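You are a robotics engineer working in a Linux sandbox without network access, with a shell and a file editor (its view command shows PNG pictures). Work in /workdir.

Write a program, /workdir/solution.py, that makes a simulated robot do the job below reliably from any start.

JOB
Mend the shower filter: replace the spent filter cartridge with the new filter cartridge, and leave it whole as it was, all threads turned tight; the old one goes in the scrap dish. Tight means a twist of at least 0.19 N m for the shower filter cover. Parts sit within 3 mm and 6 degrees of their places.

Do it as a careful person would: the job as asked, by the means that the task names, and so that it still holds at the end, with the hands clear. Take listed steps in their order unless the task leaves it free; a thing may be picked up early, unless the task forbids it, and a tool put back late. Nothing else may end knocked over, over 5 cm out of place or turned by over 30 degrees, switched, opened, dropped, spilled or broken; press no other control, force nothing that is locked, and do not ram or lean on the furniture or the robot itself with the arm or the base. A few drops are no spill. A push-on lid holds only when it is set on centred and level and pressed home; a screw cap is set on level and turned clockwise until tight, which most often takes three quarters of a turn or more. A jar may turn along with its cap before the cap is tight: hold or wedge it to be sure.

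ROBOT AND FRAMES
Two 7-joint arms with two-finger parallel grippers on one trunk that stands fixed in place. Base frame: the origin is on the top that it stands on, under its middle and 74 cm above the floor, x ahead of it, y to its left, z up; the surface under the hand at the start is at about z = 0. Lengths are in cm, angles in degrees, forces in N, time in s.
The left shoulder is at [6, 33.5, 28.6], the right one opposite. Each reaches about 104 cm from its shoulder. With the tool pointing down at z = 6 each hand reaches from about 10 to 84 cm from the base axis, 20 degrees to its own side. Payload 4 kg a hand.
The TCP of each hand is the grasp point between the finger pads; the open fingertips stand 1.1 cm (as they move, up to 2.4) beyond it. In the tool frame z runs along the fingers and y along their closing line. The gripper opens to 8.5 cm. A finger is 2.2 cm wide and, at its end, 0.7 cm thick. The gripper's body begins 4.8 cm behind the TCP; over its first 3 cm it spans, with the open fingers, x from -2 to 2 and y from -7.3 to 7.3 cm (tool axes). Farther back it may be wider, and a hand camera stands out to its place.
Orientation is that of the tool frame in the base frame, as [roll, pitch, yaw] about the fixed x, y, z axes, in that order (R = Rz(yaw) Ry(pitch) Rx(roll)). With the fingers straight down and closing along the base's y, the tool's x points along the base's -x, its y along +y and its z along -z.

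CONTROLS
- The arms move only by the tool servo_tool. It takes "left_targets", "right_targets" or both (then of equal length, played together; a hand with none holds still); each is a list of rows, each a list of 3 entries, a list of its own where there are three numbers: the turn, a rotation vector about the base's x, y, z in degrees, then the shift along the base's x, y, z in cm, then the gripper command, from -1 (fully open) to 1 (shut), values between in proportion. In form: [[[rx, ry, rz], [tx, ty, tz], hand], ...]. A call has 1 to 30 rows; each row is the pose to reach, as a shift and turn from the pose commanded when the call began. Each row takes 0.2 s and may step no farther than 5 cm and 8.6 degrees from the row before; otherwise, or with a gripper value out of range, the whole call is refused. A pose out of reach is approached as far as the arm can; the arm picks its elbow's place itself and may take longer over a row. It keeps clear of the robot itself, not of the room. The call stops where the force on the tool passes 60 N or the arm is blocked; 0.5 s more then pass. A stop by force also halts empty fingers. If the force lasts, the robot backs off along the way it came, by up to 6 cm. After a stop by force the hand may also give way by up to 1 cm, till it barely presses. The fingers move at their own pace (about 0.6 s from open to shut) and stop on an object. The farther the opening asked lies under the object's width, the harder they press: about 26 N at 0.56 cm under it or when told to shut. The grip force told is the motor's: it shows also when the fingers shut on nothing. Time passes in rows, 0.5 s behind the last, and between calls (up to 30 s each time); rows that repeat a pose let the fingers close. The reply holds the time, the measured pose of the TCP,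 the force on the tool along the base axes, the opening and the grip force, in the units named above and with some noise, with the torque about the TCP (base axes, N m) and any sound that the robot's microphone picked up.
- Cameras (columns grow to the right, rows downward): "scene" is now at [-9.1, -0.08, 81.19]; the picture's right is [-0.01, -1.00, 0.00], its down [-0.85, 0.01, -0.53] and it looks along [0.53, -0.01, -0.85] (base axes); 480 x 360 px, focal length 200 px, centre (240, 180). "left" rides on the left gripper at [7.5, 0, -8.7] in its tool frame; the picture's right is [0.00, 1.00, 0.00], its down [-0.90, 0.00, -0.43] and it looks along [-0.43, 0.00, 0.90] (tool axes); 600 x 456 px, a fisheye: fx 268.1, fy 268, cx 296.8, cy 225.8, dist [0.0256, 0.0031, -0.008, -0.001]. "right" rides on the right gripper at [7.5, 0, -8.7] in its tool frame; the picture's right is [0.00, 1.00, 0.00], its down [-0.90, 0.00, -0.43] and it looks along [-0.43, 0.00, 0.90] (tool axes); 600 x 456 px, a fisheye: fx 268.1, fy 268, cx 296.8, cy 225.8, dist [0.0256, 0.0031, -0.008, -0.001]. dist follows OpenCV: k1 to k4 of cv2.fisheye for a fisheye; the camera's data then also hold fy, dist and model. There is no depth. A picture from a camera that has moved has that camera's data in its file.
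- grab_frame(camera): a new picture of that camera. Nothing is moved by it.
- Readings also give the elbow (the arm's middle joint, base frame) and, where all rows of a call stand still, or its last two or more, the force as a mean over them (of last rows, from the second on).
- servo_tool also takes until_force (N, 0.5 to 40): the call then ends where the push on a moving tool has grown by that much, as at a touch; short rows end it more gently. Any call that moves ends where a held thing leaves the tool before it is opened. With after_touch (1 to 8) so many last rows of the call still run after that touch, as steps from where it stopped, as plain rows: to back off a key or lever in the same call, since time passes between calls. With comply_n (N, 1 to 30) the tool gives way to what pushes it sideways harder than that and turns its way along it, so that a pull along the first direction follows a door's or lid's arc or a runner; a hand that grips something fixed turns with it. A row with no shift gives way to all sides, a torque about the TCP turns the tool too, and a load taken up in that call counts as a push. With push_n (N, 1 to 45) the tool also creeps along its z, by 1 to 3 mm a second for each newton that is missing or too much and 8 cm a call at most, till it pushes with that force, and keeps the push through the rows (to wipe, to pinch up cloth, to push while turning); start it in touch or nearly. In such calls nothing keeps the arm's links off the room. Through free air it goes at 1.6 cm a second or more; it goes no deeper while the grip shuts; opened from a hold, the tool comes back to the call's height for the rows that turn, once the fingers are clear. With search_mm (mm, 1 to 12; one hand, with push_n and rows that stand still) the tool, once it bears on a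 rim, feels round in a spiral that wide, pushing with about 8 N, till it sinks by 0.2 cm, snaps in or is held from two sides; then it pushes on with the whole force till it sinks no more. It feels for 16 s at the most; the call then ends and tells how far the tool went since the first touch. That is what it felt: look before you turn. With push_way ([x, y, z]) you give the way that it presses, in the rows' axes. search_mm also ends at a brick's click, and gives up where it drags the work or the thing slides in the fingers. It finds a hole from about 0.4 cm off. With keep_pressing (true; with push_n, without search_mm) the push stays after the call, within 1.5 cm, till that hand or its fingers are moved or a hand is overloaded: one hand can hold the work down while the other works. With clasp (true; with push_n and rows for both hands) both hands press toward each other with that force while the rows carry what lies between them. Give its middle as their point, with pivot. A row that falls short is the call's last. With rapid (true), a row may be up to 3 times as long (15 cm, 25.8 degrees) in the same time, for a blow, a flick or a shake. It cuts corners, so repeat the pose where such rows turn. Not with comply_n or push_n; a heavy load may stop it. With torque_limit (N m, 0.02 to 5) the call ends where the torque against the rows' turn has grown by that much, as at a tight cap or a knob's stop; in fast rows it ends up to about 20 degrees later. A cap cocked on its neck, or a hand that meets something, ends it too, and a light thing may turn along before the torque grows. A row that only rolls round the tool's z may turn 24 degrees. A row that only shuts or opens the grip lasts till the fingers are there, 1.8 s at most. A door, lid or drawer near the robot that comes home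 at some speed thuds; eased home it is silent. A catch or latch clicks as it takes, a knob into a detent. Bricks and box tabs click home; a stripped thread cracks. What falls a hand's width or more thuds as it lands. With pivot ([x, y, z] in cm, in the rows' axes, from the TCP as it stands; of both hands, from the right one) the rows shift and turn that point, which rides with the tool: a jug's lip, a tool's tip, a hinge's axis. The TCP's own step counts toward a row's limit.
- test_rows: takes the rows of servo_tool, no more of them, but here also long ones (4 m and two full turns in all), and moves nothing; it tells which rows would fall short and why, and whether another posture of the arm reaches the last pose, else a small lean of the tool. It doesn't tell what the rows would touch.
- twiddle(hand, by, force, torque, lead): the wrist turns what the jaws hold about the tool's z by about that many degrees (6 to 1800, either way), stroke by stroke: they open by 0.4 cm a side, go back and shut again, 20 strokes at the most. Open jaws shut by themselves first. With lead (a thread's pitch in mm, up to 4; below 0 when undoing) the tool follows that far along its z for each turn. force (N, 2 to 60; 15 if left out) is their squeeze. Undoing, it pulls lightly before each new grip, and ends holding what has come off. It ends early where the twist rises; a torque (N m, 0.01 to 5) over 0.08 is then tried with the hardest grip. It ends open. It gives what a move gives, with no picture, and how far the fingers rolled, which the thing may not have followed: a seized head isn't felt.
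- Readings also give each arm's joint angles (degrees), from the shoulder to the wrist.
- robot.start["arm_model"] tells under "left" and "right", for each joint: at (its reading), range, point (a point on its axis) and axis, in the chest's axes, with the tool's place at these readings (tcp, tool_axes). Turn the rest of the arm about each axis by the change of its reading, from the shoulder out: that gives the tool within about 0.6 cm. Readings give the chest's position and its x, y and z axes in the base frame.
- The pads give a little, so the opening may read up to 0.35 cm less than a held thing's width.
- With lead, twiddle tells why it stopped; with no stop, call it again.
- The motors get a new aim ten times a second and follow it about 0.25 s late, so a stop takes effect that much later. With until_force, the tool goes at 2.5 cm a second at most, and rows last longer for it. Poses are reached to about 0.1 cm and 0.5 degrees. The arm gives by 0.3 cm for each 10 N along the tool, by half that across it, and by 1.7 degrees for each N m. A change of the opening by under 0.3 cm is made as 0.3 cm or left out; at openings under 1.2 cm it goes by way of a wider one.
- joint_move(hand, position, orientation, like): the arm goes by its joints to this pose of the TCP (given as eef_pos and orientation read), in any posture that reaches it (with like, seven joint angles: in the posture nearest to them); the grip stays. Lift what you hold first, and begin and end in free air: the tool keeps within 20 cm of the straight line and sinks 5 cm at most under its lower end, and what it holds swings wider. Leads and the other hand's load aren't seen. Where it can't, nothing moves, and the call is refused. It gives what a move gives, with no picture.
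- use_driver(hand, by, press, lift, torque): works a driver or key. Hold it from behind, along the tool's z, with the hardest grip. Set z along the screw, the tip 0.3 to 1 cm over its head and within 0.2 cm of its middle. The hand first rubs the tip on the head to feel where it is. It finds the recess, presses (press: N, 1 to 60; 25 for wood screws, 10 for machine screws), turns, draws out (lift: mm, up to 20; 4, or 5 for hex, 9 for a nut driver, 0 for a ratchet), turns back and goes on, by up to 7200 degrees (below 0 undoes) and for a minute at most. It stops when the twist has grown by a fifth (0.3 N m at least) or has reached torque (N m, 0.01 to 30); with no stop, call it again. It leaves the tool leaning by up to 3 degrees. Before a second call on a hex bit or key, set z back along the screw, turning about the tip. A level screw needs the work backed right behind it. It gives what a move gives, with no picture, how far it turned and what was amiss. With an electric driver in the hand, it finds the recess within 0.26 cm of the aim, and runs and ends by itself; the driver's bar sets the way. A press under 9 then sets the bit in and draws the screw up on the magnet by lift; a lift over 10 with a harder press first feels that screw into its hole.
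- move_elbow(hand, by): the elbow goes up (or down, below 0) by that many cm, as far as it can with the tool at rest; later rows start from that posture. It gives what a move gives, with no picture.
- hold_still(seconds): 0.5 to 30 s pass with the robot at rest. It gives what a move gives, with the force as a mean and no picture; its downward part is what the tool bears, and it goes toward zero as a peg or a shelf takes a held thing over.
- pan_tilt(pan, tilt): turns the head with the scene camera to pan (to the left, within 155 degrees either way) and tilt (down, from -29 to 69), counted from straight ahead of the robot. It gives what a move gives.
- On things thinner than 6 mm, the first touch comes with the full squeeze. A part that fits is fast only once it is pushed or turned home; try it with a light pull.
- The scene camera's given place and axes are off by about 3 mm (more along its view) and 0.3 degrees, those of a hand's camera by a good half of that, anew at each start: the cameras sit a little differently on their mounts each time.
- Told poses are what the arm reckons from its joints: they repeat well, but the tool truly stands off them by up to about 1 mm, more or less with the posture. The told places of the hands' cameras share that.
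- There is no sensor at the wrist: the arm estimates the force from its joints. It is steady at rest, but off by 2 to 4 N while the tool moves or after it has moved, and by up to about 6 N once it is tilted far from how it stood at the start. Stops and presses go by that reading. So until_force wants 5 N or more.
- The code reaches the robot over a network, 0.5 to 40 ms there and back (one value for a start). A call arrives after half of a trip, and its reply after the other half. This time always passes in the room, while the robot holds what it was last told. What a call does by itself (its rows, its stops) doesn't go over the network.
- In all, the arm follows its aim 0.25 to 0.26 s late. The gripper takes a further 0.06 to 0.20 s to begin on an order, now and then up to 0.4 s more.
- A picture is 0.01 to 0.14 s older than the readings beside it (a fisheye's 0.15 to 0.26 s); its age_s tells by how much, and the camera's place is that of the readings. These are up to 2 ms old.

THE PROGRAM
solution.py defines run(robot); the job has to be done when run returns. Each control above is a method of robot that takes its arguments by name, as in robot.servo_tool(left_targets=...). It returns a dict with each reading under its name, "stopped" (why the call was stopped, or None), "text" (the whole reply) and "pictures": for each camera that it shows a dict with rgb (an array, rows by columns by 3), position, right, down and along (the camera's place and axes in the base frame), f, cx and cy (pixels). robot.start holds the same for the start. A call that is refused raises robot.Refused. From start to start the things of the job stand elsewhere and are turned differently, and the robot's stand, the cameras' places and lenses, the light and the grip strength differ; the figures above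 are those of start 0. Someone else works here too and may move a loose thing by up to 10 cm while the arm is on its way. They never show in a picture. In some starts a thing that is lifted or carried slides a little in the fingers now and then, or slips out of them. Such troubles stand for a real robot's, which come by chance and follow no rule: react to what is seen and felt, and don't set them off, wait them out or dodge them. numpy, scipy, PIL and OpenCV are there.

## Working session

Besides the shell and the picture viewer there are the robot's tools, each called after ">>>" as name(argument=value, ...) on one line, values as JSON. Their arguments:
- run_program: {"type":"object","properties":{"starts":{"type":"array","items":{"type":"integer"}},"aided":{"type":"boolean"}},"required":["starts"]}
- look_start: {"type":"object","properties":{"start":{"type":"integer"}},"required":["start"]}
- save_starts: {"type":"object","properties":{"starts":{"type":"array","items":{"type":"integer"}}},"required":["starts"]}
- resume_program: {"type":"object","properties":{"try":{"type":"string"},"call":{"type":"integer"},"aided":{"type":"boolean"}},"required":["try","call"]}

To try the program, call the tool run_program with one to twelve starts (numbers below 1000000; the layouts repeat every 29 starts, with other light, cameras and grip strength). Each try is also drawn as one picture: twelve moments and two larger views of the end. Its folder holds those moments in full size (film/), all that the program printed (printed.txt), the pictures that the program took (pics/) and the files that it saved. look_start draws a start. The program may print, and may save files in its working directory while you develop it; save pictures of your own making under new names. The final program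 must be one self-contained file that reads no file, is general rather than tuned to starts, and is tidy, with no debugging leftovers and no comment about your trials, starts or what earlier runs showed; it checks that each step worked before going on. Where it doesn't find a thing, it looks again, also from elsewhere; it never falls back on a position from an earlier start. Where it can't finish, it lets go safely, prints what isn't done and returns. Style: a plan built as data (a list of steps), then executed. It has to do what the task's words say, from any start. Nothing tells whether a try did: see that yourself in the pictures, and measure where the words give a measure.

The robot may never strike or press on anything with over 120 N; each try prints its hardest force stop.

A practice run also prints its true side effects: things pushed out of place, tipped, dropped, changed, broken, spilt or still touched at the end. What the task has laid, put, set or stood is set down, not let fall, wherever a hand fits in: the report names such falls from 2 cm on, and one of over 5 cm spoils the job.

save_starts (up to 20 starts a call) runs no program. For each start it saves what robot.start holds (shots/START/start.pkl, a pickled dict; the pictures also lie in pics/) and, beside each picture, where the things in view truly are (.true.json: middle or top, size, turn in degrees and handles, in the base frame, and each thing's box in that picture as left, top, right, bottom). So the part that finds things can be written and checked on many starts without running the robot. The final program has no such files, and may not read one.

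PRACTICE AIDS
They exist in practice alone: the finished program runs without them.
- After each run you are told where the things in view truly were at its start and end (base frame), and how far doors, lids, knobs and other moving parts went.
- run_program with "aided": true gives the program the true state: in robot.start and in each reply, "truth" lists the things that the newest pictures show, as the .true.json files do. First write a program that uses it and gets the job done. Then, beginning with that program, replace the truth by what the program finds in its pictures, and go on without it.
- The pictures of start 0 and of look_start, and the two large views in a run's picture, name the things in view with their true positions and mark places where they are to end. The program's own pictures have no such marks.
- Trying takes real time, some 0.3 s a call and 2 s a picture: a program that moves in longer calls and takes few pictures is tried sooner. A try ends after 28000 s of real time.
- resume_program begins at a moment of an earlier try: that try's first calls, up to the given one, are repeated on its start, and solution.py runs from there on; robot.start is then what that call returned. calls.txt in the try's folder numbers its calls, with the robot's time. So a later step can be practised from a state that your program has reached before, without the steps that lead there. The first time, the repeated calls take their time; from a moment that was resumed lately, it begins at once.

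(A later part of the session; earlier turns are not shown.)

```bash
cd /workdir; cat src/a_base.py src/b_hand.py
```

```text
"""Replace the cartridge of the shower filter.

One hand, the worker, moves the parts. The other, the holder, keeps the loose
base down while a part is pulled off its post. Lengths are in cm, angles in
degrees and forces in N, in the robot's base frame unless said otherwise.
"""
from dataclasses import dataclass

import cv2
import numpy as np
from scipy.optimize import least_squares
from scipy.spatial.transform import Rotation

UP = np.array([0.0, 0.0, 1.0])

BOARD_LENGTH, BOARD_WIDTH, BOARD_TOP = 84.0, 14.0, 0.9
NEST_ON_BOARD = (-18.0, -2.4)
NEST_TOP, FLANGE_RADIUS, POST_TOP = 1.8, 2.9, 8.7
DISH_FLOOR, DISH_RIM = 1.3, 3.4
LEAFLET_WIDTH, LEAFLET_DEPTH, LEAFLET_TOP, LEAFLET_SLOPE = 42.0, 19.3, 26.5, 1.73
THREAD_ANGLE, THREAD_RISE = 1080.0, 0.6


@dataclass(frozen=True)
class Part:
    """A round part: seat is the height of its foot in the filter, bite that of
    the fingertips above its foot when it is gripped, and squeeze the opening
    asked for then (a soft part has to stay round). A snug one has to be pushed
    down the post."""
    name: str
    radius: float
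    height: float
    seat: float
    bite: float
    snug: bool = False
    squeeze: float = 0.0


COVER = Part("cover", 2.9, 8.2, 2.7, 2.7)
SEAL = Part("seal", 1.5, 0.9, 7.6, 0.15, True, 2.4)
SCREEN = Part("sediment screen", 1.9, 0.9, 6.7, 0.15)
SPENT = Part("spent cartridge", 2.1, 4.0, 2.7, 1.3, True)
NEW = Part("new cartridge", 2.1, 4.0, 2.7, 1.3, True)


@dataclass
class Pose:
    """The middle of a part and the direction from its foot to its top."""
    centre: np.ndarray
    axis: np.ndarray

    @property
    def tilt(self):
        return np.degrees(np.arccos(np.clip(self.axis[2], -1, 1)))


class Trouble(Exception):
    """A step did not work."""


def wrap(angle):
    return (angle + 180.0) % 360.0 - 180.0


def norm(vector):
    return np.linalg.norm(vector, axis=-1)


def unit(vector):
    return vector / np.maximum(norm(vector), 1e-9)[..., None]


def level(angle):
    """The horizontal unit vector at this bearing."""
    angle = np.radians(angle)
    return np.stack([np.cos(angle), np.sin(angle), 0 * angle], -1)


def bearing(vector):
    return np.degrees(np.arctan2(vector[..., 1], vector[..., 0]))


def at_height(point, z):
    return np.array([point[0], point[1], z], float)


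def upright(part, point, foot):
    return Pose(at_height(point, foot + part.height / 2), UP)


def rests(part):
    """The tilts at which a part can rest, and the heights of its middle at these.
    The cover also rests on its nipple and its shoulder, with its mouth up."""
    return np.transpose([(0, part.height / 2), (90, part.radius)] + [(137, 3.7)] * (part is COVER))


def tipped(direction, tilt):
    """The unit vector that leans from the vertical toward a bearing."""
    tilt = np.radians(tilt)[..., None]
    return np.sin(tilt) * level(direction) + np.cos(tilt) * UP


def pitch_of(pose):
    """How far a held part's top is tipped toward the camera; the pose is in the tool's axes."""
    return np.degrees(np.arctan2(pose.axis[0], -pose.axis[2]))


def across(axis):
    """Two unit vectors at right angles to the axis and to each other."""
    first = unit(np.cross(axis, [0.6, 0.7, 0.39]))
    return first, np.cross(axis, first)


def rim_points(part, pose):
    """Points round both ends of a part."""
    first, second = across(pose.axis)
    circle = level(np.arange(0, 360, 30.0))[:, :2] @ np.array([first, second]) * part.radius
    return np.vstack([pose.centre + circle + end * part.height / 2 * pose.axis for end in (-1, 1)])


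# ---------------------------------------------------------------- the hands

def stance(position, heading, lean=(0.0, 0.0)):
    """A tool pose: the TCP, the bearing of the camera's side with the fingers
    down (not wrapped, so it also tells how the wrist is wound), and a lean
    about the base's x and y."""
    return np.array([*position, heading, *lean[:2]], float)


def turn_of(stances):
    zero = np.zeros_like(stances[..., 3])
    lean = Rotation.from_rotvec(np.stack([stances[..., 4], stances[..., 5], zero], -1), degrees=True)
    return lean * Rotation.from_euler("xz", np.stack([zero + 180, stances[..., 3]], -1), degrees=True)


def backed(stances, distance):
    """The stances drawn back along the tool's axis."""
    shift = -distance * turn_of(stances).apply(UP)
    return stances + np.concatenate([shift, 0 * shift], -1)


def lean_to(direction, angle):
    """The lean that tips the wrist toward a horizontal direction."""
    return angle * np.cross(UP, direction)


def tip_reach(gap):
    """How far the fingertips stand beyond the TCP."""
    return 1.1 + 5.715 * (np.sqrt(1 - (gap / 11.43 - 0.103) ** 2) - 0.768)


def hand_outline(gap):
    """Balls (x, y, z, radius; tool frame) round the hand, its camera and the camera's view."""
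    tip, side = tip_reach(gap), gap / 2
    finger = np.array([(0.7, side + 0.4, tip - 0.4, 0.4), (-0.7, side + 0.4, tip - 0.4, 0.4),
                       (0, side + 0.8, tip - 2.4, 1.2), (0, side + 1.8, tip - 4.6, 1.7),
                       (0, 5.3, -6.6, 2.0), (0, 2.0, -6.8, 2.0)])
    body = [(0, 0, -12, 4.2), (0, 0, -18, 5), (0, 0, -24, 5), (0, 0, -31, 5),
            (7.5, 0, -10, 2.5), (4.5, 0, -4.5, 0.8)]
    return np.vstack([finger, finger * [1, -1, 1, 1], body])


PALM_AND_WRIST = np.r_[4, 5, 10:17]


class Hand:
    """One arm. It keeps the stance last commanded, since rows count from that."""
    WRIST = 31.0

    def __init__(self, robot, side, readings):
        self.robot, self.side, self.readings = robot, side, readings
        model = robot.start["arm_model"][side]
        self.shoulder = np.add(robot.start["chest position"], model["point"][1])
        self.swing_sign, self.roll_sign = np.sign(model["axis"][0][2]), np.sign(model["axis"][6][2])
        self.opening = self.gap
        self.aim = stance(self.position, self.radial(self.position) + self.wound)
        self.sync()

    def read(self, name):
        return np.array(self.readings[f"{self.side}_{name}"], float)

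    @property
    def position(self):
        return self.read("eef_pos")

    @property
    def turn(self):
        return Rotation.from_euler("xyz", self.read("orientation"), degrees=True)

    @property
    def gap(self):
        return float(self.read("finger_gap"))

    @property
    def wound(self):
        """How far the wrist's roll has taken the heading from the arm's own direction."""
        return self.roll_sign * self.read("joint angles")[6]

    def radial(self, point):
        return bearing(point - self.shoulder)

    def sync(self):
        """Take the measured pose as the commanded one."""
        back = -self.turn.apply(UP)
        lean = lean_to(unit(back * [1, 1, 0]), np.degrees(np.arccos(min(1.0, back[2]))))
        ahead = (Rotation.from_rotvec(-lean, degrees=True) * self.turn).apply([1, 0, 0])
        self.aim = stance(self.position, self.aim[3] + wrap(bearing(ahead) - self.aim[3]), lean)

    @property
    def twisted(self):
        """Whether the upper arm is turned so far round that its joints may run into their limits."""
        return abs(self.read("joint angles")[2]) > 70

    def straighten(self):
        """In free air, bring the arm into the posture with its elbow up."""
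        like = [self.swing_sign * self.radial(self.position), 20, 0, 90, 0, 75, self.roll_sign * self.wound]
        self.readings.update(self.robot.joint_move(hand=self.side, position=self.position.tolist(),
                                                   orientation=self.read("orientation").tolist(),
                                                   like=[float(angle) for angle in like]))
        self.aim[3] = self.radial(self.position) + self.wound
        self.sync()

    def rows(self, stances):
        turns = (turn_of(stances) * turn_of(self.aim).inv()).as_rotvec(degrees=True)
        grip = float(np.clip(1 - self.opening / 4.25, -1, 1))
        return [[turn.tolist(), (q[:3] - self.aim[:3]).tolist(), grip] for turn, q in zip(turns, stances)]

    def line(self, corners, step, spin):
        """Stances at even steps from the present aim through the corners."""
        corners = np.vstack([self.aim, corners])
        change = np.diff(corners, axis=0)
        effort = np.maximum(norm(change[:, :3]) / step, (abs(change[:, 3]) + norm(change[:, 4:])) / spin)
        marks = np.r_[0, np.cumsum(effort + 1e-6)]
        stops = np.linspace(0, marks[-1], int(np.ceil(marks[-1])) + 1)[1:]
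        return np.stack([np.interp(stops, marks, column) for column in corners.T], -1)

    def go(self, corners, step=4.0, spin=8.0, rest=1, pressing=False, **options):
        """Move through the stances; False if the hand was stopped or fell short."""
        path = self.line(corners, step, spin)
        path = np.vstack([path] + [path[-1]] * rest)
        for part in np.array_split(path, -(-len(path) // 30)):
            reply = self.robot.servo_tool(**{f"{self.side}_targets": self.rows(part)}, **options)
            self.readings.update(reply)
            before, self.aim = self.aim, part[-1].copy()
            lag = norm(self.position - self.aim[:3])
            twist = np.degrees((self.turn * turn_of(self.aim).inv()).magnitude())
            if reply["stopped"] or (not pressing and (lag > 0.7 or twist > 5)):
                if abs(self.aim[3] - before[3]) > 90:
                    self.aim[3] = self.radial(self.position) + self.wound
                self.sync()
                return False
        return True

    def reach(self, corners, **options):
        if not self.go(corners, **options):
            raise Trouble(f"the {self.side} hand did not get where it was sent")

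    def shifted(self, shift, roll=0.0):
        return self.aim + stance(shift, roll)

    def at(self, z):
        return np.r_[self.aim[:2], z, self.aim[3:]]

    def settle(self, target, **options):
        """Reach the stance and take out what friction leaves of the error."""
        self.reach(target, **options)
        for _ in range(2):
            error = target[:3] - self.position
            if norm(error[:2]) < 0.05 and abs(error[2]) < 0.08:
                return
            self.reach(self.shifted(0.8 * error))

    def grip(self, opening):
        self.opening = opening
        self.go(self.aim, rest=0, pressing=True)

    def feel_down(self, lowest, expected):
        """Sink until something bears the hand; False if nothing does. A stop
        above the expected height is tried again, as the force reading drifts."""
        for _ in range(6):
            if self.go(self.at(lowest), step=0.35, rest=0, until_force=5):
                return False
            touch = self.position[2]
            if touch < expected + 0.25:
                return True
            self.go(self.at(touch - 0.4), pressing=True)
            if self.position[2] > touch - 0.13:
                self.go(self.at(touch), pressing=True)
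                return True
        return True

    def push_down(self, lowest, force):
        """Press on down to a height, with about this force at the most, and ease off again."""
        for _ in range(30):
            push = self.read("ft_force")[2]
            if self.position[2] < lowest + 0.1 or push > force or self.position[2] - self.aim[2] > 2.5:
                break
            sink = 0.7 if push < 20 and self.aim[2] > lowest + 0.2 else 0.3
            self.go(self.shifted(-sink * UP), step=0.35, rest=0, pressing=True)
        reached = self.position[2]
        self.go(self.at(reached), rest=0, pressing=True)
        return reached

    def strain(self, stances):
        """A cost that grows as stances near the limits of the arm's reach and the wrist's roll."""
        wrist = backed(stances, self.WRIST)[..., :3]
        span = norm(wrist - self.shoulder)
        roll = abs(stances[..., 3] - self.radial(wrist))
        return np.maximum(0, 29 - span) + np.maximum(0, span - 68.5) + np.maximum(0, roll - 135) / 10

    def unwound(self, heading, point):
        """The heading that points the same way with the wrist wound least."""
        radial = self.radial(point)
        return radial + wrap(heading - radial)

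    def lean_for(self, position):
        """The least lean with which the hand reaches a position from above."""
        outward = unit((position - self.shoulder) * [1, 1, 0])
        for angle in sorted(np.arange(-30.0, 31.0), key=abs):
            wrist = position + self.WRIST * (np.sin(np.radians(angle)) * outward + np.cos(np.radians(angle)) * UP)
            if 27.5 < norm(wrist - self.shoulder) < 70.5:
                return lean_to(outward, angle)
        return np.zeros(3)
```

```bash
cd /workdir; cat src/c_vision.py src/d_room.py
```

```text
# ---------------------------------------------------------------- the eyes

# Middle and spread of log(red / green), log(blue / green) and log(brightness).
COLOURS = {
    "yellow": ((0.21, -0.72, 5.0), (0.10, 0.22, 0.9)),
    "orange": ((0.55, -0.64, 5.4), (0.14, 0.20, 0.6)),
    "brown": ((0.39, -0.44, 4.6), (0.10, 0.14, 0.4)),
    "wood": ((0.21, -0.32, 5.3), (0.06, 0.09, 0.45)),
    "blue": ((-0.42, 0.48, 5.2), (0.20, 0.20, 0.9)),
    "slate": ((-0.07, 0.07, 4.8), (0.07, 0.07, 0.5)),
    "green": ((-0.065, -0.06, 4.9), (0.045, 0.05, 0.5)),
    "white": ((0.02, -0.04, 5.4), (0.08, 0.09, 0.5)),
    "steel": ((0.03, -0.02, 5.0), (0.05, 0.07, 0.7)),
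    "dark": ((0.01, -0.01, 4.4), (0.08, 0.10, 0.5)),
}


def cartridge_outline(cap, pleats):
    return [(0.67, 1.93, cap), (2.08, 1.87, None), (2.08, 1.6, pleats),
            (2.08, -1.6, None), (2.08, -1.87, cap), (0.67, -1.93, None)]


def ring_outline(radius, hole, face, side):
    return [(hole, 0.45, face), (radius, 0.38, side), (radius, -0.35, face), (hole, -0.45, None)]


# The corners of each turned shape from top to foot: radius, height over its
# middle, and the colour of the face that follows (None if it tells nothing).
OUTLINES = {
    COVER: [(0.0, 4.1, "dark"), (0.68, 4.1, "yellow"), (1.02, 4.05, "yellow"), (1.05, 2.95, "steel"),
            (2.42, 2.85, None), (2.9, 2.22, None), (2.9, 1.55, "dark"), (2.9, -1.2, None),
            (2.9, -4.05, "steel"), (2.5, -4.05, "dark"), (0.0, -4.05, None)],
    SEAL: ring_outline(1.5, 0.65, "orange", "orange"),
    SCREEN: ring_outline(1.9, 0.74, "steel", None),
    SPENT: cartridge_outline("slate", "brown"),
    NEW: cartridge_outline("blue", "white"),
}
# A loose part counts as seen from this match on, or DOUBT less where it is expected.
CERTAINTY = {COVER: 0.48, SEAL: 0.5, SCREEN: 0.58, SPENT: 0.56, NEW: 0.58}
DOUBT = 0.12
POST_TIP = [(0.0, POST_TOP, "white"), (0.6, POST_TOP - 0.1, None)]
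COLLAR = [(2.18, 3.5, "white"), (2.5, 3.5, None)]


def resemblance(hue, name):
    middle, spread = np.array(COLOURS[name], np.float32)
    return np.exp(-0.5 * (((hue - middle) / spread) ** 2).sum(-1))


def colour_cast(hue):
    """The tint that best explains a picture of mostly table, board and white things."""
    casts = grid(*[np.arange(-0.12, 0.121, 0.02)] * 2, [0]).astype(np.float32)
    pixels = hue[60:-60:8, 90:-90:8].reshape(-1, 3) - casts[:, None]
    fit = np.log(0.2 + sum(resemblance(pixels, name) for name in ("wood", "green", "white"))).mean(1)
    return casts[np.argmax(fit - norm(casts) ** 2)]


class View:
    """A picture and its camera. The mount (a shift and a turn in the camera's
    own axes) corrects where the camera is said to be."""

    def __init__(self, picture, mount):
        self.picture = picture
        self.remount(mount)
        rgb = cv2.GaussianBlur(picture["rgb"].astype(np.float32), (0, 0), 0.8)
        dx, dy = (cv2.Sobel(np.sqrt(rgb), -1, *order) / 8 for order in ((1, 0), (0, 1)))
        xx, yy, xy = (dx * dx).sum(2), (dy * dy).sum(2), (dx * dy).sum(2)
        self.edges = np.dstack([xx - yy, 2 * xy]) / (np.sqrt(xx + yy + 1e-6) * np.sqrt(xx + yy + 0.25))[..., None]
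        self.broad_edges = 1.5 * cv2.GaussianBlur(self.edges, (0, 0), 2.0)
        red, green, blue = cv2.split(np.log(rgb + 8))
        hue = np.dstack([red - green, blue - green, np.maximum(np.maximum(red, green), blue)])
        hue -= colour_cast(hue)
        self.colours = {name: resemblance(hue, name) for name in COLOURS}

    def remount(self, mount):
        axes = np.array([self.picture[name] for name in ("right", "down", "along")], float)
        self.position = self.picture["position"] + mount[:3] @ axes
        self.axes = Rotation.from_rotvec(mount[3:], degrees=True).as_matrix() @ axes

    def pixels(self, x, y, z):
        """Of points given in the camera's axes."""
        picture = self.picture
        if picture.get("model") == "fisheye":
            off_axis = np.hypot(x, y) + 1e-6
            angle = np.arctan2(off_axis, z)
            square, (k1, k2, k3, k4) = np.minimum(angle * angle, 2.0), picture["dist"]
            scale = angle * (1 + square * (k1 + square * (k2 + square * (k3 + square * k4)))) / off_axis
        else:
            scale = 1 / np.maximum(z, 1e-3)
        return np.stack([picture["cx"] + picture["f"] * scale * x,
                         picture["cy"] + picture.get("fy", picture["f"]) * scale * y], -1).astype(np.float32)

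    def project(self, points):
        return self.pixels(*np.moveaxis((points - self.position) @ self.axes.T, -1, 0))

    def shows(self, points):
        """Whether a hand's camera has the points in its picture, clear of the fingers."""
        column, row = self.project(points).T
        return (abs(column - 300) < 260) & (abs(row - 140) < 130)

    @staticmethod
    def sample(image, pixels):
        values = cv2.remap(image, pixels.reshape(len(pixels), -1, 2), None, cv2.INTER_LINEAR)
        return values.reshape(pixels.shape[:-1] + image.shape[2:])

    def edge_along(self, pixels, tangents, broad):
        """From 1 where the picture has an edge along the tangent to -1 where it has one across."""
        edges = self.sample(self.broad_edges if broad else self.edges, pixels)
        x, y = tangents[..., 0], tangents[..., 1]
        return -(edges[..., 0] * (x * x - y * y) + edges[..., 1] * 2 * x * y) / (x * x + y * y + 1e-6)

    def likeness(self, outline, centres, axes, broad, gripped):
        """How well the picture shows the edges and the colours of a turned shape,
        for each pose. The sides of a gripped one are left out."""
        radius, height = np.array([corner[:2] for corner in outline], np.float32).T
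        centres, axes = (centres - self.position) @ self.axes.T, axes @ self.axes.T
        rise = -(centres * axes).sum(-1)
        toward = -centres - rise[:, None] * axes
        frames = np.stack([unit(toward), np.cross(axes, unit(toward)), axes, centres]).astype(np.float32)
        away, rise = norm(toward)[:, None, None], rise[:, None, None]
        circle = level(np.linspace(0, 360, 12 if broad else 32, endpoint=False)).astype(np.float32)

        def place(x, y, z):
            return self.pixels(*(x * a + y * b + z * c + d for a, b, c, d in frames.transpose(2, 0, 1)[..., None, None]))

        def rings(radii, heights):
            return place(radii[:, None] * circle[:, 0], radii[:, None] * circle[:, 1], heights[:, None])

        mid_radius, mid_height = (radius[1:] + radius[:-1]) / 2, (height[1:] + height[:-1]) / 2
        normals = unit(np.c_[-np.diff(height), np.diff(radius)])
        facing = (normals[:, :1] * (away * circle[:, 0] - mid_radius[:, None])
                  + normals[:, 1:] * (rise - mid_height[:, None])) / np.hypot(away, rise)
        shown = np.clip(5 * facing, 0, 1)

        corners = rings(radius, height)
        weight = np.maximum(shown[:, np.r_[0, :len(normals)]], shown[:, np.r_[:len(normals), -1]]) * np.sqrt(radius)[:, None]
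        weight *= 1 - gripped * circle[:, 1] ** 2
        edges = self.edge_along(corners, np.roll(corners, 1, 2) - np.roll(corners, -1, 2), broad)
        total, count = (weight * edges).sum((1, 2)), weight.sum((1, 2))

        widest = height[radius == radius.max()]
        cosine = np.minimum(radius.max() / away, 1)
        flanks = place(radius.max() * cosine, radius.max() * np.sqrt(1 - cosine ** 2) * [[1], [-1]],
                       np.linspace(widest.min(), widest.max(), 8))
        weight = len(circle) / 12 * np.ptp(widest) * (1 - cosine[:, 0, 0] ** 2) * (away / np.hypot(away, rise))[:, 0, 0]
        total += 2 * weight * self.edge_along(flanks, np.gradient(flanks, axis=2), broad).mean((1, 2))
        doubt = 0.15 * len(circle) * np.sqrt(radius).sum() * (1 - gripped / 2)
        edge = 1.25 * total / (count + 2 * weight + doubt)

        faces = rings(mid_radius, mid_height)
        area = np.maximum(facing, 0) * np.sqrt(mid_radius * np.hypot(np.diff(radius), np.diff(height)))[:, None]
        known = [index for index, corner in enumerate(outline) if corner[2]]
        colour = sum((area[:, index] * self.sample(self.colours[outline[index][2]], faces[:, index])).sum(1)
                     for index in known) / (area[:, known].sum((1, 2)) + 0.2)
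        return edge, colour


def climb(score, starts, spread, rounds=9):
    """The best parameters that a narrowing random search finds near the starts, and their score."""
    random = np.random.default_rng(0)
    best = np.array(starts, float)
    for width in np.geomspace(1, 0.06, rounds):
        trials = best[:, None] + width * np.asarray(spread) * random.normal(size=(len(best), 40 * len(spread), len(spread)))
        trials[:, 0] = best
        scores = score(trials.reshape(-1, len(spread))).reshape(len(best), -1)
        best = trials[np.arange(len(best)), scores.argmax(1)]
        order = np.argsort(-scores.max(1))[:max(1, 2 * len(best) // 3)]
        best = best[order]
    return best[0], scores.max()


def grid(*ranges):
    return np.stack(np.meshgrid(*ranges, indexing="ij"), -1).reshape(-1, len(ranges))


def peaks(score, candidates, count, apart):
    """The best candidates, no two of them nearer each other than apart."""
    scores = np.concatenate([score(part) for part in np.array_split(candidates, 1 + len(candidates) // 4000)])
    chosen = []
    while len(chosen) < count and scores.max() > -np.inf:
        chosen.append(candidates[scores.argmax()])
        scores[norm(candidates - chosen[-1]) < apart] = -np.inf
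    return chosen


class Eyes:
    """Finds things by fitting their known shapes to pictures."""

    def __init__(self, robot):
        self.robot = robot
        self.mount = np.zeros(6)

    def look(self, camera):
        picture = self.robot.grab_frame(camera=camera)["pictures"][camera]
        return View(picture, np.zeros(6) if camera == "scene" else self.mount)

    @staticmethod
    def match(views, outline, centres, axes=UP, broad=False, gripped=False):
        """Near 0 for a pose that the views don't show, 0.5 to 1 for one that they do."""
        axes = unit(np.broadcast_to(axes, centres.shape))
        edge, colour = np.mean([view.likeness(outline, centres, axes, broad, gripped) for view in views], 0)
        return 0.65 * edge + 0.35 * colour - 1.5 * np.maximum(0, 0.2 - colour)

    @staticmethod
    def rectangle(view, image, size, z, places):
        """How much more of the image lies in a level rectangle than round it, for each (x, y, turn)."""
        inside = grid(*[np.linspace(-side / 2 + 0.5, side / 2 - 0.5, int(side ** 0.5) + 3) for side in size])
        border = inside[(abs(inside) == abs(inside).max(0)).any(1)]
        outside = border + 1.5 * np.sign(border) * (abs(border) == abs(border).max(0))
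        offsets = np.vstack([inside, border, outside])
        points = (np.c_[places[:, :2], np.full(len(places), z)][:, None]
                  + offsets[:, :1] * level(places[:, 2:]) + offsets[:, 1:] * level(places[:, 2:] + 90))
        values = view.sample(image, view.project(points))
        return (values[:, :-len(outside)].mean(1) - values[:, -len(outside):].mean(1)) / 2

    def find_board(self, view):
        """The board's middle and its direction from the filter to the dish."""
        image = view.colours["green"] + view.colours["yellow"] - view.colours["wood"]

        def score(places):
            return self.rectangle(view, image, (BOARD_LENGTH, BOARD_WIDTH), BOARD_TOP, places)

        places = grid(np.arange(5, 75, 3.0), np.arange(-45, 46, 3.0), np.arange(0, 180, 5.0))
        (x, y, direction), best = climb(score, peaks(score, places, 4, 8), (2, 2, 2))
        middle = np.array([x, y, 0])
        dish, clearness = self.find_dish(view, middle, 40.0)
        if min(best, clearness) < 0.15:
            return None
        return middle, direction + 180 * ((dish - middle) @ level(direction) < 0), dish

    def find_dish(self, view, near, reach):
        """The dish's middle, and how clearly it shows."""
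        image = 1.5 * view.colours["yellow"] - view.colours["green"] - view.colours["wood"]

        def score(places):
            return self.rectangle(view, image, (11.0, 9.0), DISH_RIM, places)

        steps = np.arange(-reach, reach + 0.1, 1.5)
        places = grid(near[0] + steps, near[1] + steps, np.arange(0, 180, 30.0))
        place, best = climb(score, peaks(score, places, 3, 3), (1, 1, 10))
        return at_height(place, 0), best

    @staticmethod
    def find_leaflet(view, bench):
        """The middle of the leaflet's lower edge, its direction, and how well its white sheet matches."""
        sheet = grid(np.linspace(-0.5, 0.5, 15), np.linspace(0, 1, 11)).reshape(15, 11, 2) * [LEAFLET_WIDTH, LEAFLET_TOP]

        def score(places, broad=False):
            x, y, direction = places.T[:, :, None, None]
            pixels = view.project(np.stack([x, y, 0 * x], -1) + sheet[..., :1] * level(direction)
                                  + sheet[..., 1:] * (UP + level(direction + 90) / LEAFLET_SLOPE))
            sides = pixels[:, :, 0], pixels[:, :, -1], pixels[:, 0], pixels[:, -1]
            edges = np.mean([view.edge_along(side, np.gradient(side, axis=1), broad).mean(1) for side in sides], 0)
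            return 0.7 * edges + 0.3 * view.sample(view.colours["white"], pixels[:, 1:-1, 1:-1]).mean((1, 2))

        along, sideways, turn = grid(np.arange(-21, 21.1, 1.5), np.arange(8, 22.0), np.arange(-21, 22, 3.0)).T
        places = np.c_[bench.place(along[:, None], sideways[:, None])[:, :2], bench.direction + turn]
        place, best = climb(score, peaks(lambda places: score(places, True), places, 4, 4), (0.8, 0.8, 1.5))
        return at_height(place, 0), place[2], best

    def find_post(self, views, part, near, reach, rise=0.0):
        """Where the post is with this part (or none) topmost, at most rise over
        its seat, and how well that matches."""
        def score(places, broad=False):
            foot = places * [1, 1, 0]
            if part is None:
                top = self.match(views, COLLAR, foot, UP, broad)
            else:
                z = part.seat + part.height / 2 + np.clip(places[:, 2:], 0, rise)
                top = self.match(views, OUTLINES[part], foot + z * UP, UP, broad)
            if part is COVER or rise > 1:
                return top
            return 0.7 * top + 0.3 * self.match(views, POST_TIP, foot, UP, broad)

        steps = np.arange(-reach, reach + 0.01, 0.1 + reach / 40)
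        places = grid(near[0] + steps, near[1] + steps, np.arange(0, rise + 0.01, 0.3))
        place, best = climb(score, peaks(lambda places: score(places, True), places, 4, 0.4), (0.15, 0.15, 0.2))
        return at_height(place, 0), best

    def base_shows(self, view, post, cartridge):
        """Whether the base and its cartridge stand in the nest, under a lifted cover."""
        return (self.match([view], COLLAR, post[None])
                + self.match([view], OUTLINES[cartridge], upright(cartridge, post, cartridge.seat).centre[None]))[0] > 0.15

    def calibrate(self, views, post):
        """Fit the camera's mount and the post's place to views of the cover from several sides."""
        top = (COVER.seat + COVER.height) * UP
        for _ in range(2):
            pixels = [view.project(self.find_post([view], COVER, post, 0.8)[0] + top) for view in views]

            def misfit(guess):
                for view in views:
                    view.remount(guess[:6])
                seen = [view.project(at_height(guess[6:], 0) + top) for view in views]
                return np.r_[guess[:6] / 0.17, np.ravel(np.subtract(seen, pixels)) / 0.7]

            def slopes(guess):
                return np.stack([(misfit(guess + step) - misfit(guess - step)) / 0.02 for step in 0.01 * np.eye(8)], 1)

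            guess = least_squares(misfit, np.r_[self.mount, post[:2]], slopes, loss="soft_l1", f_scale=2).x
            self.mount, post = guess[:6], at_height(guess[6:], 0)
            misfit(guess)
        return post

    def find_loose(self, views, part, bench, near, reach, wrong=()):
        """The pose of a part that stands, lies or leans within reach of a place
        (and away from the wrong places), and how well it matches."""
        def score(centres, axes, broad=False):
            on_edge = (part.height < part.radius) * (1 - abs(unit(axes)[:, 2]))
            return self.match(views, OUTLINES[part], centres, axes, broad) - 0.25 * on_edge

        def resting(poses):
            x, y, turn, tilt = (poses * [1, 1, 20, 20]).T
            spots = np.c_[x, y, 0 * x]
            spots[:, 2] = bench.floor(spots) + np.interp(tilt, *rests(part))
            return spots, tipped(turn, tilt)

        def free_score(poses):
            sunk = np.maximum(0, min(part.radius, part.height / 2) - 0.2 - poses[:, 2])
            return score(poses[:, :3], poses[:, 3:]) - sunk

        spacing = views[0].position[2] / 50
        spots = at_height(near, 2.0) + grid(*[np.arange(-reach, reach, spacing)] * 2, [0])
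        usable = views[0].shows(spots) & bench.in_sight(spots, views[0].position) & bench.may_hold(spots, part)
        for place in wrong:
            usable &= norm((spots - place)[:, :2]) > 3
        if not usable.any():
            return None, 0.0
        turns = np.vstack([(0, 0), grid(range(0, 360 if part is COVER else 180, 15), rests(part)[0, 1:])]) / 20
        poses = np.c_[np.repeat(spots[usable, :2], len(turns), 0), np.tile(turns, (usable.sum(), 1))]
        starts = peaks(lambda poses: score(*resting(poses), True), poses, 10, 1.5)
        pose, best = climb(lambda poses: score(*resting(poses)), starts, (spacing / 2, spacing / 2, 0.4, 0))
        centres, axes = resting(np.array([pose] * 3 + starts[:3]))
        pose, free = climb(free_score, np.c_[centres, 2 * axes], [0.4] * 6, 12)
        if free < best + 0.06 or not bench.may_hold(pose[None, :3], part)[0]:
            return Pose(centres[0], axes[0]), best
        return Pose(pose[:3], unit(pose[3:]) * (-1 if part is not COVER and pose[5] < 0 else 1)), free

    def find_held(self, view, hand, part, before, slid):
        """A held part's pose in the tool's axes, and how well it matches. Unless
        it has slid, it sits as deep and as straight as before."""
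        def in_tool(poses):
            x, z, pitch = poses.T
            return np.c_[x, 0 * x, z], np.c_[np.sin(np.radians(pitch)), 0 * x, -np.cos(np.radians(pitch))]

        def score(poses, broad=False):
            centres, axes = in_tool(poses)
            seen = self.match([view], OUTLINES[part], hand.position + hand.turn.apply(centres),
                              hand.turn.apply(axes), broad, gripped=True)
            return seen - slid * abs(poses - known) @ [0.08, 0.03, 0.003]

        known = np.array([before.centre[0], before.centre[2], pitch_of(before)])
        deepest = tip_reach(hand.gap) + part.height / 2 - before.centre[2]
        changes = (grid(np.arange(-1.2, 1.3, 0.2), np.arange(-0.4, deepest, 0.2), np.arange(-32, 33, 8.0)) if slid
                   else grid(np.arange(-0.6, 0.61, 0.05), [0], [0]))
        starts = peaks(lambda poses: score(poses, slid), known + changes, 3, 0.3)
        pose, best = climb(score, starts, (0.15, 0.15 * slid, 4 * slid))
        (centre,), (axis,) = in_tool(pose[None])
        return Pose(centre, axis), best


# ---------------------------------------------------------------- the bench

class Bench:
    """Where the things are, and how much room they leave for a hand."""

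    def __init__(self, middle, direction, dish, shoulders):
        self.middle, self.direction, self.dish = middle, direction, dish
        self.mounts = [np.zeros(3), *shoulders]
        self.along, self.sideways = level(direction), level(direction + 90)
        self.post = self.place(*NEST_ON_BOARD)
        self.easel = self.place(0.0, 10.0), direction, 16.0     # its lower edge, and by how much it may be off
        self.stack = [SPENT, SCREEN, SEAL, COVER]
        self.loose = {}

    def place(self, along, sideways):
        return self.middle + along * self.along + sideways * self.sideways

    def on_board(self, points, margin=0.0):
        offset = points - self.middle
        return ((abs(offset @ self.along) < BOARD_LENGTH / 2 + margin)
                & (abs(offset @ self.sideways) < BOARD_WIDTH / 2 + margin))

    def in_dish(self, points):
        offset = points - self.dish
        return (abs(offset @ self.along) < 5.2) & (abs(offset @ self.sideways) < 4.2)

    def floor(self, points):
        """The height of what a part at these places stands on."""
        return np.where(self.in_dish(points), DISH_FLOOR, BOARD_TOP * self.on_board(points))

    def leaflet(self, points, reach=0.0):
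        """A height that the leaflet on its easel stays under within reach of these places."""
        foot, direction, doubt = self.easel
        along, behind = ((points - foot) @ level(direction + turn) for turn in (0, 90))
        height = np.clip(LEAFLET_SLOPE * (behind + reach + 1.5), 0, LEAFLET_TOP + 0.5)
        return height * (abs(along) < LEAFLET_WIDTH / 2 + doubt + reach) * (behind < LEAFLET_DEPTH + doubt + reach)

    def in_sight(self, points, eye):
        """Whether the leaflet leaves these places open to a camera."""
        rays = points + np.linspace(0.15, 0.9, 8)[:, None, None] * (eye - points)
        return (rays[..., 2] > self.leaflet(rays, -2.5)).all(0)

    def may_hold(self, points, part):
        """Whether the part could lie at these places, or they belong to something else."""
        free = self.on_board(points, 28.0) & (points[:, 0] > 4) & (self.leaflet(points, -2.5) == 0)
        free &= norm((points - self.post)[:, :2]) > 2.5
        for mount in self.mounts:
            free &= norm((points - mount)[:, :2]) > 7.5
        for other, pose in self.loose.items():
            if other is not part:
                free &= norm((points - pose.centre)[:, :2]) > other.radius
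        return free

    def obstacles(self, ignore):
        """Upright cylinders (middle, radius, top) round the things, but for the loose parts to ignore."""
        top = COVER.seat + COVER.height if COVER in self.stack else POST_TOP
        things = [(self.post, 5.2, NEST_TOP), (self.post, FLANGE_RADIUS, 3.5),
                  (self.post, max([0.6] + [part.radius for part in self.stack]), top)]
        things += [(self.dish + side * self.along, 5.2, DISH_RIM) for side in (-1.2, 1.2)]
        things += [(mount, 6.5, 28.0) for mount in self.mounts]
        for part, pose in self.loose.items():
            if part not in ignore:
                points = rim_points(part, pose)
                things.append((pose.centre, norm((points - pose.centre)[:, :2]).max(), points[:, 2].max()))
        return things

    def headroom(self, stances, balls, margin, ignore=()):
        """How far each stance could sink before one of the balls (tool frame),
        widened by the margin, meets something."""
        points = stances[:, None, :3] + np.einsum("nij,kj->nki", turn_of(stances).as_matrix(), balls[:, :3])
        reach = balls[:, 3] + margin
        ground = np.maximum(self.leaflet(points, reach), BOARD_TOP * self.on_board(points, reach))
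        for middle, radius, top in self.obstacles(ignore):
            ground = np.maximum(ground, top * (norm((points - middle)[..., :2]) < radius + reach))
        return (points[..., 2] - balls[:, 3] - ground).min(axis=1)

    def crowding(self, stances, gap, ignore=(), balls=slice(None)):
        """A cost that grows as the hand comes near things."""
        outline = hand_outline(gap)[balls]
        return sum(weight * (self.headroom(stances, outline, margin, ignore) < 0)
                   for margin, weight in ((0.0, 8), (0.6, 4), (1.3, 2), (2.0, 1), (3.0, 0.4)))
```

```bash
cd /workdir; sed -n 1,400p src/e_job.py
```

```text
# ---------------------------------------------------------------- the job

class Job:
    """The actions of the plan. Each one returns at once if its work is done,
    so that a step can be begun again after any trouble."""
    HIGH = 36.0
    HOLD_LEAN = 65.0
    PICK_LEANS = (30.0, 15.0, 0.0, -20.0)
    ABOVE_HOLDER = 7.6
    STROKE = 285.0

    def __init__(self, robot):
        self.robot = robot
        readings = dict(robot.start)
        self.hands = [Hand(robot, side, readings) for side in ("left", "right")]
        self.worker, self.holder = self.hands
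        self.eyes = Eyes(robot)
        self.bench = None
        self.held = None        # the part in the worker's fingers
        self.in_hand = None     # its pose in the tool's axes
        self.mark = None        # where the camera saw it in a good grip; None in a poor one
        self.threaded = THREAD_ANGLE    # how far the cover is turned in
        self.missing = None     # a part that has to be found again
        self.wrong = []         # places where something else looked like the part sought

    # ---- moving about

    def outline(self):
        """Balls round the worker and what it holds."""
        if not self.held:
            return hand_outline(max(self.worker.gap, self.worker.opening))
        points = rim_points(self.held, self.in_hand)
        return np.vstack([hand_outline(self.worker.gap), np.c_[points, np.full(len(points), 0.5)]])

    def move(self, corners, **options):
        """Move the worker, minding what it holds; False if it fell short."""
        arrived = self.worker.go(corners, **options)
        self.check_grip()
        return arrived

    def carry(self, corners, **options):
        if not self.move(corners, **options):
            raise Trouble("the working hand did not get where it was sent")

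    def route(self, target):
        """The worker's way to a stance, no higher than the things on the way demand."""
        hand = self.worker
        path = np.vstack([hand.aim, hand.line(target, 1.5, 10.0)])
        needed = path[:, 2] - self.bench.headroom(path, self.outline(), 2.0) + 1.8
        needed = np.maximum(needed, min(hand.aim[2], target[2]) if self.held else path[:, 2])
        path[:, 2] = np.minimum(np.maximum.accumulate(needed), np.maximum.accumulate(needed[::-1])[::-1])
        return np.vstack([path, target])

    def travel(self, target, rest=2):
        self.carry(self.route(target), step=2.5 if self.held else 4.0, rest=rest)

    def cost(self, stances, gap, ignore=()):
        """For each stance, how crowded and strained the worker would be in it."""
        return (self.bench.crowding(stances, gap, ignore) + 3 * self.worker.strain(stances)
                + abs(stances[:, 3] - self.worker.aim[3]) / 400)

    def best(self, stances, gap):
        return stances[np.argmin(self.cost(stances, gap))]

    def headings(self, point):
        return self.worker.unwound(self.bench.direction + np.arange(0, 360, 15.0), point)

    def above(self, point, z, heading=None):
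        hand, position = self.worker, at_height(point, z)
        if heading is None:
            heading = hand.aim[3] + hand.radial(position) - hand.radial(hand.aim[:3])
            heading = np.clip(heading, hand.radial(position) - 135, hand.radial(position) + 135)
        return stance(position, heading, hand.lean_for(position))

    def stand_by(self, hand):
        """Lift a hand and move it out to its own side."""
        place = np.array([30.0, np.sign(hand.shoulder[1]) * 58.0, self.HIGH + 2])
        wound = np.clip(hand.wound, -135, 135)
        hand.reach([hand.at(max(hand.aim[2], self.HIGH)), stance(place, hand.radial(place) + wound)], rest=0)
        if hand.twisted:
            hand.straighten()

    def raise_elbow(self, hand):
        hand.readings.update(self.robot.move_elbow(hand=hand.side, by=20))

    def withdraw(self, _):
        if self.held:
            self.set_down(*self.free_spot())
        if self.bench:
            self.carry(self.worker.at(max(self.worker.aim[2], 26.0)))

    # ---- finding things

    def look(self):
        return self.eyes.look(self.worker.side)

    def look_at(self, point, z, sideways=None):
        """A view of a place from above; if a bearing is given, the picture's long side lies along it."""
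        hand = self.worker
        outward = (point - hand.shoulder) * [1, 1, 0]
        point = point - outward + unit(outward) * np.clip(norm(outward), 26, 78)
        headings = self.headings(point) if sideways is None else hand.unwound(sideways + np.array([-90, 90]), point)
        stances = np.array([self.above(point - 6 * level(heading), z, heading) for heading in headings])
        lift = np.maximum(0, 1.8 - self.bench.headroom(stances, self.outline(), 2.0))
        stances[:, 2] += lift
        cost = lift + 3 * hand.strain(stances) + norm(stances[:, 4:]) / 5 + abs(headings - hand.aim[3]) / 60
        self.move(self.route(stances[np.argmin(cost)]), step=2.5 if self.held else 4.0, rest=2)
        return self.look()

    def find_bench(self, _):
        """Find the board and the dish from the head, and choose the hand that works."""
        for hand in self.hands:
            self.stand_by(hand)
        for pan in (0, 20, -20):
            self.robot.pan_tilt(pan=pan, tilt=58)
            view = self.eyes.look("scene")
            found = self.eyes.find_board(view)
            if found:
                break
        else:
            raise Trouble("the work board was not found")
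        bench = self.bench = Bench(*found, [hand.shoulder for hand in self.hands])
        foot, direction, score = self.eyes.find_leaflet(view, bench)
        if score > 0.5:
            bench.easel = foot, direction, 3.5

        def awkwardness(roles):
            worker, holder = roles
            post, dish = (norm((point - worker.shoulder)[:2]) for point in (bench.post, bench.dish))
            return (3 * max(0, 33 - post) + 3 * max(0, post - 62) + max(0, 26 - dish) + max(0, dish - 66)
                    + post / 50 + self.hold_stance(holder)[1])

        self.worker, self.holder = min(self.hands, self.hands[::-1], key=awkwardness)

    def find_filter(self, part):
        """Look at the cover from several sides, to learn where it is and how the camera sits."""
        hand, bench = self.worker, self.bench
        hand.opening = 8.5
        hand.reach(stance(hand.aim[:3], hand.radial(hand.aim[:3])), spin=23, rest=0)
        hand.straighten()
        hand.reach(self.above(bench.post, self.HIGH), rest=0)
        radial, views = hand.radial(bench.post), []
        for z, roll, back in ((24, 0, 3), (15, 0, 7), (14.5, 0, 0), (14.5, 120, 0), (14.5, -120, 0)):
            hand.reach(self.above(bench.post - back * level(radial), z, radial + roll), spin=23 if roll else 8, rest=2)
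            view = self.look()
            post, score = self.eyes.find_post([view], part, bench.post, 1.0 if views else 6.0)
            if score > 0.38:
                views.append(view)
                bench.post = post
        if len(views) < 3:
            raise Trouble("the filter was not found")
        bench.post = self.eyes.calibrate(views, bench.post)
        bench.middle = bench.middle + bench.post - bench.place(*NEST_ON_BOARD)

    def sight(self, part, views, reach):
        """Update a loose part's pose from the views; False if the first doesn't show it near where it was."""
        pose, _ = self.eyes.find_loose(views, part, self.bench, self.bench.loose[part].centre, reach)
        seen = pose and self.eyes.match(views[:1], OUTLINES[part], pose.centre[None], pose.axis)[0] > CERTAINTY[part] - DOUBT
        if seen:
            self.bench.loose[part] = pose
        return seen

    def refresh(self, view):
        """Follow the things in view that somebody has moved."""
        bench = self.bench
        self.see_dish(view, bench.dish, 3.5)
        for part, known in bench.loose.items():
            if view.shows(known.centre):
                pose, score = self.eyes.find_loose([view], part, bench, known.centre, 11.5, self.wrong)
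                if score > CERTAINTY[part] + 0.03 and norm(pose.centre - known.centre) > 1.5:
                    bench.loose[part] = pose

    def search(self, part):
        """Look for a loose part all over the bench, checking each likely place from nearer by."""
        bench = self.bench
        last = bench.loose[part].centre if part in bench.loose else (bench.post + bench.dish) / 2
        places = [bench.place(u, v) for u in (-32, 0, 32) for v in (0, -20, 20)]
        places = sorted((place for place in places if place[0] > 10 and not bench.leaflet(place, -5.0)),
                        key=lambda place: norm(place - last))
        best, best_pose = CERTAINTY[part] - DOUBT, None
        for place, turn in [(last, 0), (last, 90)] + [(place, 0) for place in places]:
            far = self.look_at(place, 26.0, bench.direction + turn)
            self.see_dish(far, bench.dish, 3.5)
            for _ in range(2):
                pose, score = self.eyes.find_loose([far], part, bench, place, 45.0, self.wrong)
                if score < CERTAINTY[part] - DOUBT:
                    break
                seen, score = self.eyes.find_loose([self.look_at(pose.centre, 15.0), far], part, bench, pose.centre, 3.0)
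                if score > CERTAINTY[part]:
                    bench.loose[part] = seen
                    return
                if score > best:
                    best, best_pose = score, seen
                self.wrong.append(pose.centre)
        self.wrong = []
        if best_pose is None:
            raise Trouble(f"the {part.name} was not found")
        bench.loose[part] = best_pose

    def find(self, part):
        """A view from above that shows a loose part, where it was or elsewhere."""
        for _ in range(3):
            view = self.look_at(self.bench.loose[part].centre, 15.0)
            self.refresh(view)
            if self.sight(part, [view], 2.0):
                return view
            self.search(part)
        raise Trouble(f"the {part.name} could not be found for sure")

    def see_dish(self, view, near, slack=0.0):
        """Whether the view shows the dish; its place is updated if it differs by more than the slack."""
        dish, clearness = self.eyes.find_dish(view, near, 12.0)
        if clearness > 0.55 and norm(dish - self.bench.dish) > slack:
            self.bench.dish = dish
        return clearness > 0.55

    def see_post(self, view):
        """Update the post's place from whatever is topmost on it."""
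        bench = self.bench
        top = bench.stack[-1] if bench.stack else None
        post, score = self.eyes.find_post([view], top, bench.post, 1.0)
        if score < 0.4:
            raise Trouble(f"the {top.name if top else 'post'} is not where it should be")
        bench.post = post

    def recover(self):
        """Untwist the arm if need be, and find a part that went astray: it may have fallen onto the post."""
        part, hand, bench = self.missing, self.worker, self.bench
        if bench and hand.twisted:
            self.move(hand.at(max(hand.aim[2], self.HIGH + 6)))
            hand.straighten()
        if part is None:
            return
        self.move(hand.at(max(hand.aim[2], 17.0)), rest=0)
        if norm((bench.loose[part].centre - bench.post)[:2]) < 8:
            self.travel(self.above(bench.post, 17.0))
            views, top = [self.look()], bench.stack[-1] if bench.stack else None
            with_it = self.eyes.find_post(views, part, bench.post, 0.3, POST_TOP - part.seat)[1]
            if with_it > max(0.3, self.eyes.find_post(views, top, bench.post, 0.3)[1] - 0.1):
                del bench.loose[part]
                bench.stack.append(part)
                self.missing = None
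                if part is not COVER:
                    self.press_home(part)
                return
        self.search(part)
        self.missing = None

    # ---- what the worker holds

    def lose(self, part, near, message):
        """Note that a part has to be looked for, and give the attempt up."""
        if part in self.bench.stack:
            self.bench.stack.remove(part)
        self.bench.loose[part] = upright(part, near, self.bench.floor(near))
        self.missing = part
        raise Trouble(f"the {part.name} {message}")

    def check_grip(self):
        part, hand = self.held, self.worker
        if part and (hand.gap < part.radius or hand.read("gripper_force") < 3):
            self.let_go()
            self.lose(part, hand.position, "slipped out of the fingers")

    def see_held(self, view):
        self.in_hand, _ = self.eyes.find_held(view, self.worker, self.held, self.in_hand, True)

    def seen_offset(self, view):
        return self.eyes.find_held(view, self.worker, self.held, self.in_hand, False)[0].centre[0]

    def sits_well(self, view):
        """Whether the held part is still in the good grip in which it was taken."""
        if self.mark is None or abs(self.seen_offset(view) - self.mark) > 0.18:
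            self.mark = None
            self.see_held(view)
        return self.mark is not None

    def close_on(self, part, pose):
        hand = self.worker
        hand.grip(0.0 if part in self.bench.stack else part.squeeze)
        if abs(hand.gap - 2 * part.radius + 0.12) > 0.36:
            hand.grip(min(8.5, 2 * part.radius + 2))
            hand.go(hand.shifted(-4 * hand.turn.apply(UP)))
            raise Trouble(f"the fingers did not close on the {part.name}")
        back = hand.turn.inv()
        self.held, self.mark = part, None
        self.in_hand = Pose(back.apply(pose.centre - hand.position) * [1, 0, 1], unit(back.apply(pose.axis) * [1, 0, 1]))
        if part is not COVER and pitch_of(self.in_hand) < -45:
            self.in_hand.axis *= -1

    def let_go(self):
        self.worker.grip(min(8.5, 2 * self.held.radius + 1.5))
        self.held = None

    # ---- taking and leaving loose parts

    @staticmethod
    def grip_height(part):
        """Of the TCP over the middle of an upright part."""
        return part.bite + tip_reach(2 * part.radius) - part.height / 2

    @staticmethod
    def opening_for(part):
        return min(8.5, 2 * part.radius + 2.4)

    def grasps(self, part, pose):
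        """Stances in which the fingers can take a part by its round side. For
        one that lies, the hand leans toward its top, so that it can stand it up."""
        hand, toward = self.worker, unit(pose.axis * [1, 1, 0])
        if pose.tilt < 35:
            lean = lean_to(toward, pose.tilt) if pose.tilt > 3 else hand.lean_for(pose.centre + 2 * UP)
            position = pose.centre + self.grip_height(part) * pose.axis
            return np.array([stance(position, heading, lean) for heading in self.headings(position)])
        ways = [toward, -toward] if part is not COVER and pose.tilt > 80 else [toward]
        grasps = np.array([stance(pose.centre, hand.unwound(bearing(way), pose.centre), lean_to(way, lean))
                           for way in ways for lean in self.PICK_LEANS])
        grasps[:, :3] -= (tip_reach(2 * part.radius) - min(1.1, part.radius - 1)) * turn_of(grasps).apply(UP)
        return grasps

    def plan_grasp(self, part, ignore):
        """The best grasp of a loose part, and its cost. A lying part is best
        taken with the hand leaning far enough to stand it up."""
        pose = self.bench.loose[part]
        grasps = self.grasps(part, pose)
        cost = self.cost(grasps, self.opening_for(part), ignore)
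        if pose.tilt >= 35:
            cost += np.resize([0.0, 0.2, 1.5, 1.7], len(cost))
        return grasps[np.argmin(cost)], cost.min()

    def move_nearest(self, point, but=None):
        """Take the loose part that is most in the way at a place somewhere else."""
        distance = {part: norm((pose.centre - point)[:2]) - part.height
                    for part, pose in self.bench.loose.items() if part is not but}
        self.grasp(min(distance, key=distance.get), clearing=False)
        self.set_down(*self.free_spot())

    def grasp(self, part, clearing=True):
        """Take a loose part, looking at it again on the way down. Another that is in the way is moved first."""
        hand, bench = self.worker, self.bench
        hand.opening = self.opening_for(part)
        overview = self.find(part)
        planned, cost = self.plan_grasp(part, [part])
        if clearing and cost > self.plan_grasp(part, bench.loose)[1] + 7:
            self.move_nearest(bench.loose[part].centre, but=part)
            return self.grasp(part, clearing=False)
        clear = part.height - part.bite + 3.0
        self.travel(backed(planned, clear))
        seen = self.sight(part, [self.look(), overview], 1.5)
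        pose = bench.loose[part]
        grasp = min(self.grasps(part, pose), key=lambda grasp: norm(grasp[3:] - planned[3:]))
        if not seen or norm(grasp[:3] - planned[:3]) > 1.5 or norm(grasp[3:] - planned[3:]) > 25:
            raise Trouble(f"the {part.name} is not as it was seen before")
        hand.reach(backed(grasp, clear), rest=0)
        if hand.go(grasp, step=0.5, until_force=12):
            hand.settle(grasp)
        elif norm(hand.position - grasp[:3]) > 0.6:
            hand.go(backed(hand.aim, clear))
            raise Trouble(f"the fingers met something at the {part.name}")
        self.close_on(part, pose)
        del bench.loose[part]
        self.wrong = []
        view = self.look()
        if pose.tilt > 3:
            self.see_held(view)
        if abs(pitch_of(self.in_hand)) < 6:
            self.mark = self.seen_offset(view)
        self.carry(hand.shifted(2.5 * UP), step=1.5, rest=2)
        self.sits_well(self.look())

    def pick_up(self, part):
        """Get a part into a good grip, standing it up or setting it down first if need be."""
        if part in self.bench.stack:
            return
        for _ in range(4):
            if self.held is not part:
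                self.grasp(part)
            if self.mark is not None:
                return
            self.set_down(*self.free_spot())
        raise Trouble(f"the {part.name} does not sit well in the fingers")

    def resting_tilt(self):
        """The held part is to stand, unless the hand can't lean that far: then it is laid on its side first."""
        return 90.0 * (pitch_of(self.in_hand) > 82)

    def holding_stance(self, point, floor, heading):
        """The stance that holds the part as it is to rest on a floor at this height."""
        pitch, tilt = pitch_of(self.in_hand), self.resting_tilt()
        centre = at_height(point, floor + np.interp(tilt, *rests(self.held)))
        lean = lean_to(level(heading), tilt - pitch) if abs(pitch) > 2.5 else self.worker.lean_for(centre + 2 * UP)
        pose = stance(centre, heading, lean)
        return pose - stance(turn_of(pose).apply(self.in_hand.centre), 0)

    def set_down(self, point, heading):
        """Set the held part down at a place, let go and see that it is there."""
        hand, part, bench = self.worker, self.held, self.bench
        floor = bench.floor(point)
        target = self.holding_stance(point, floor, heading)
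```

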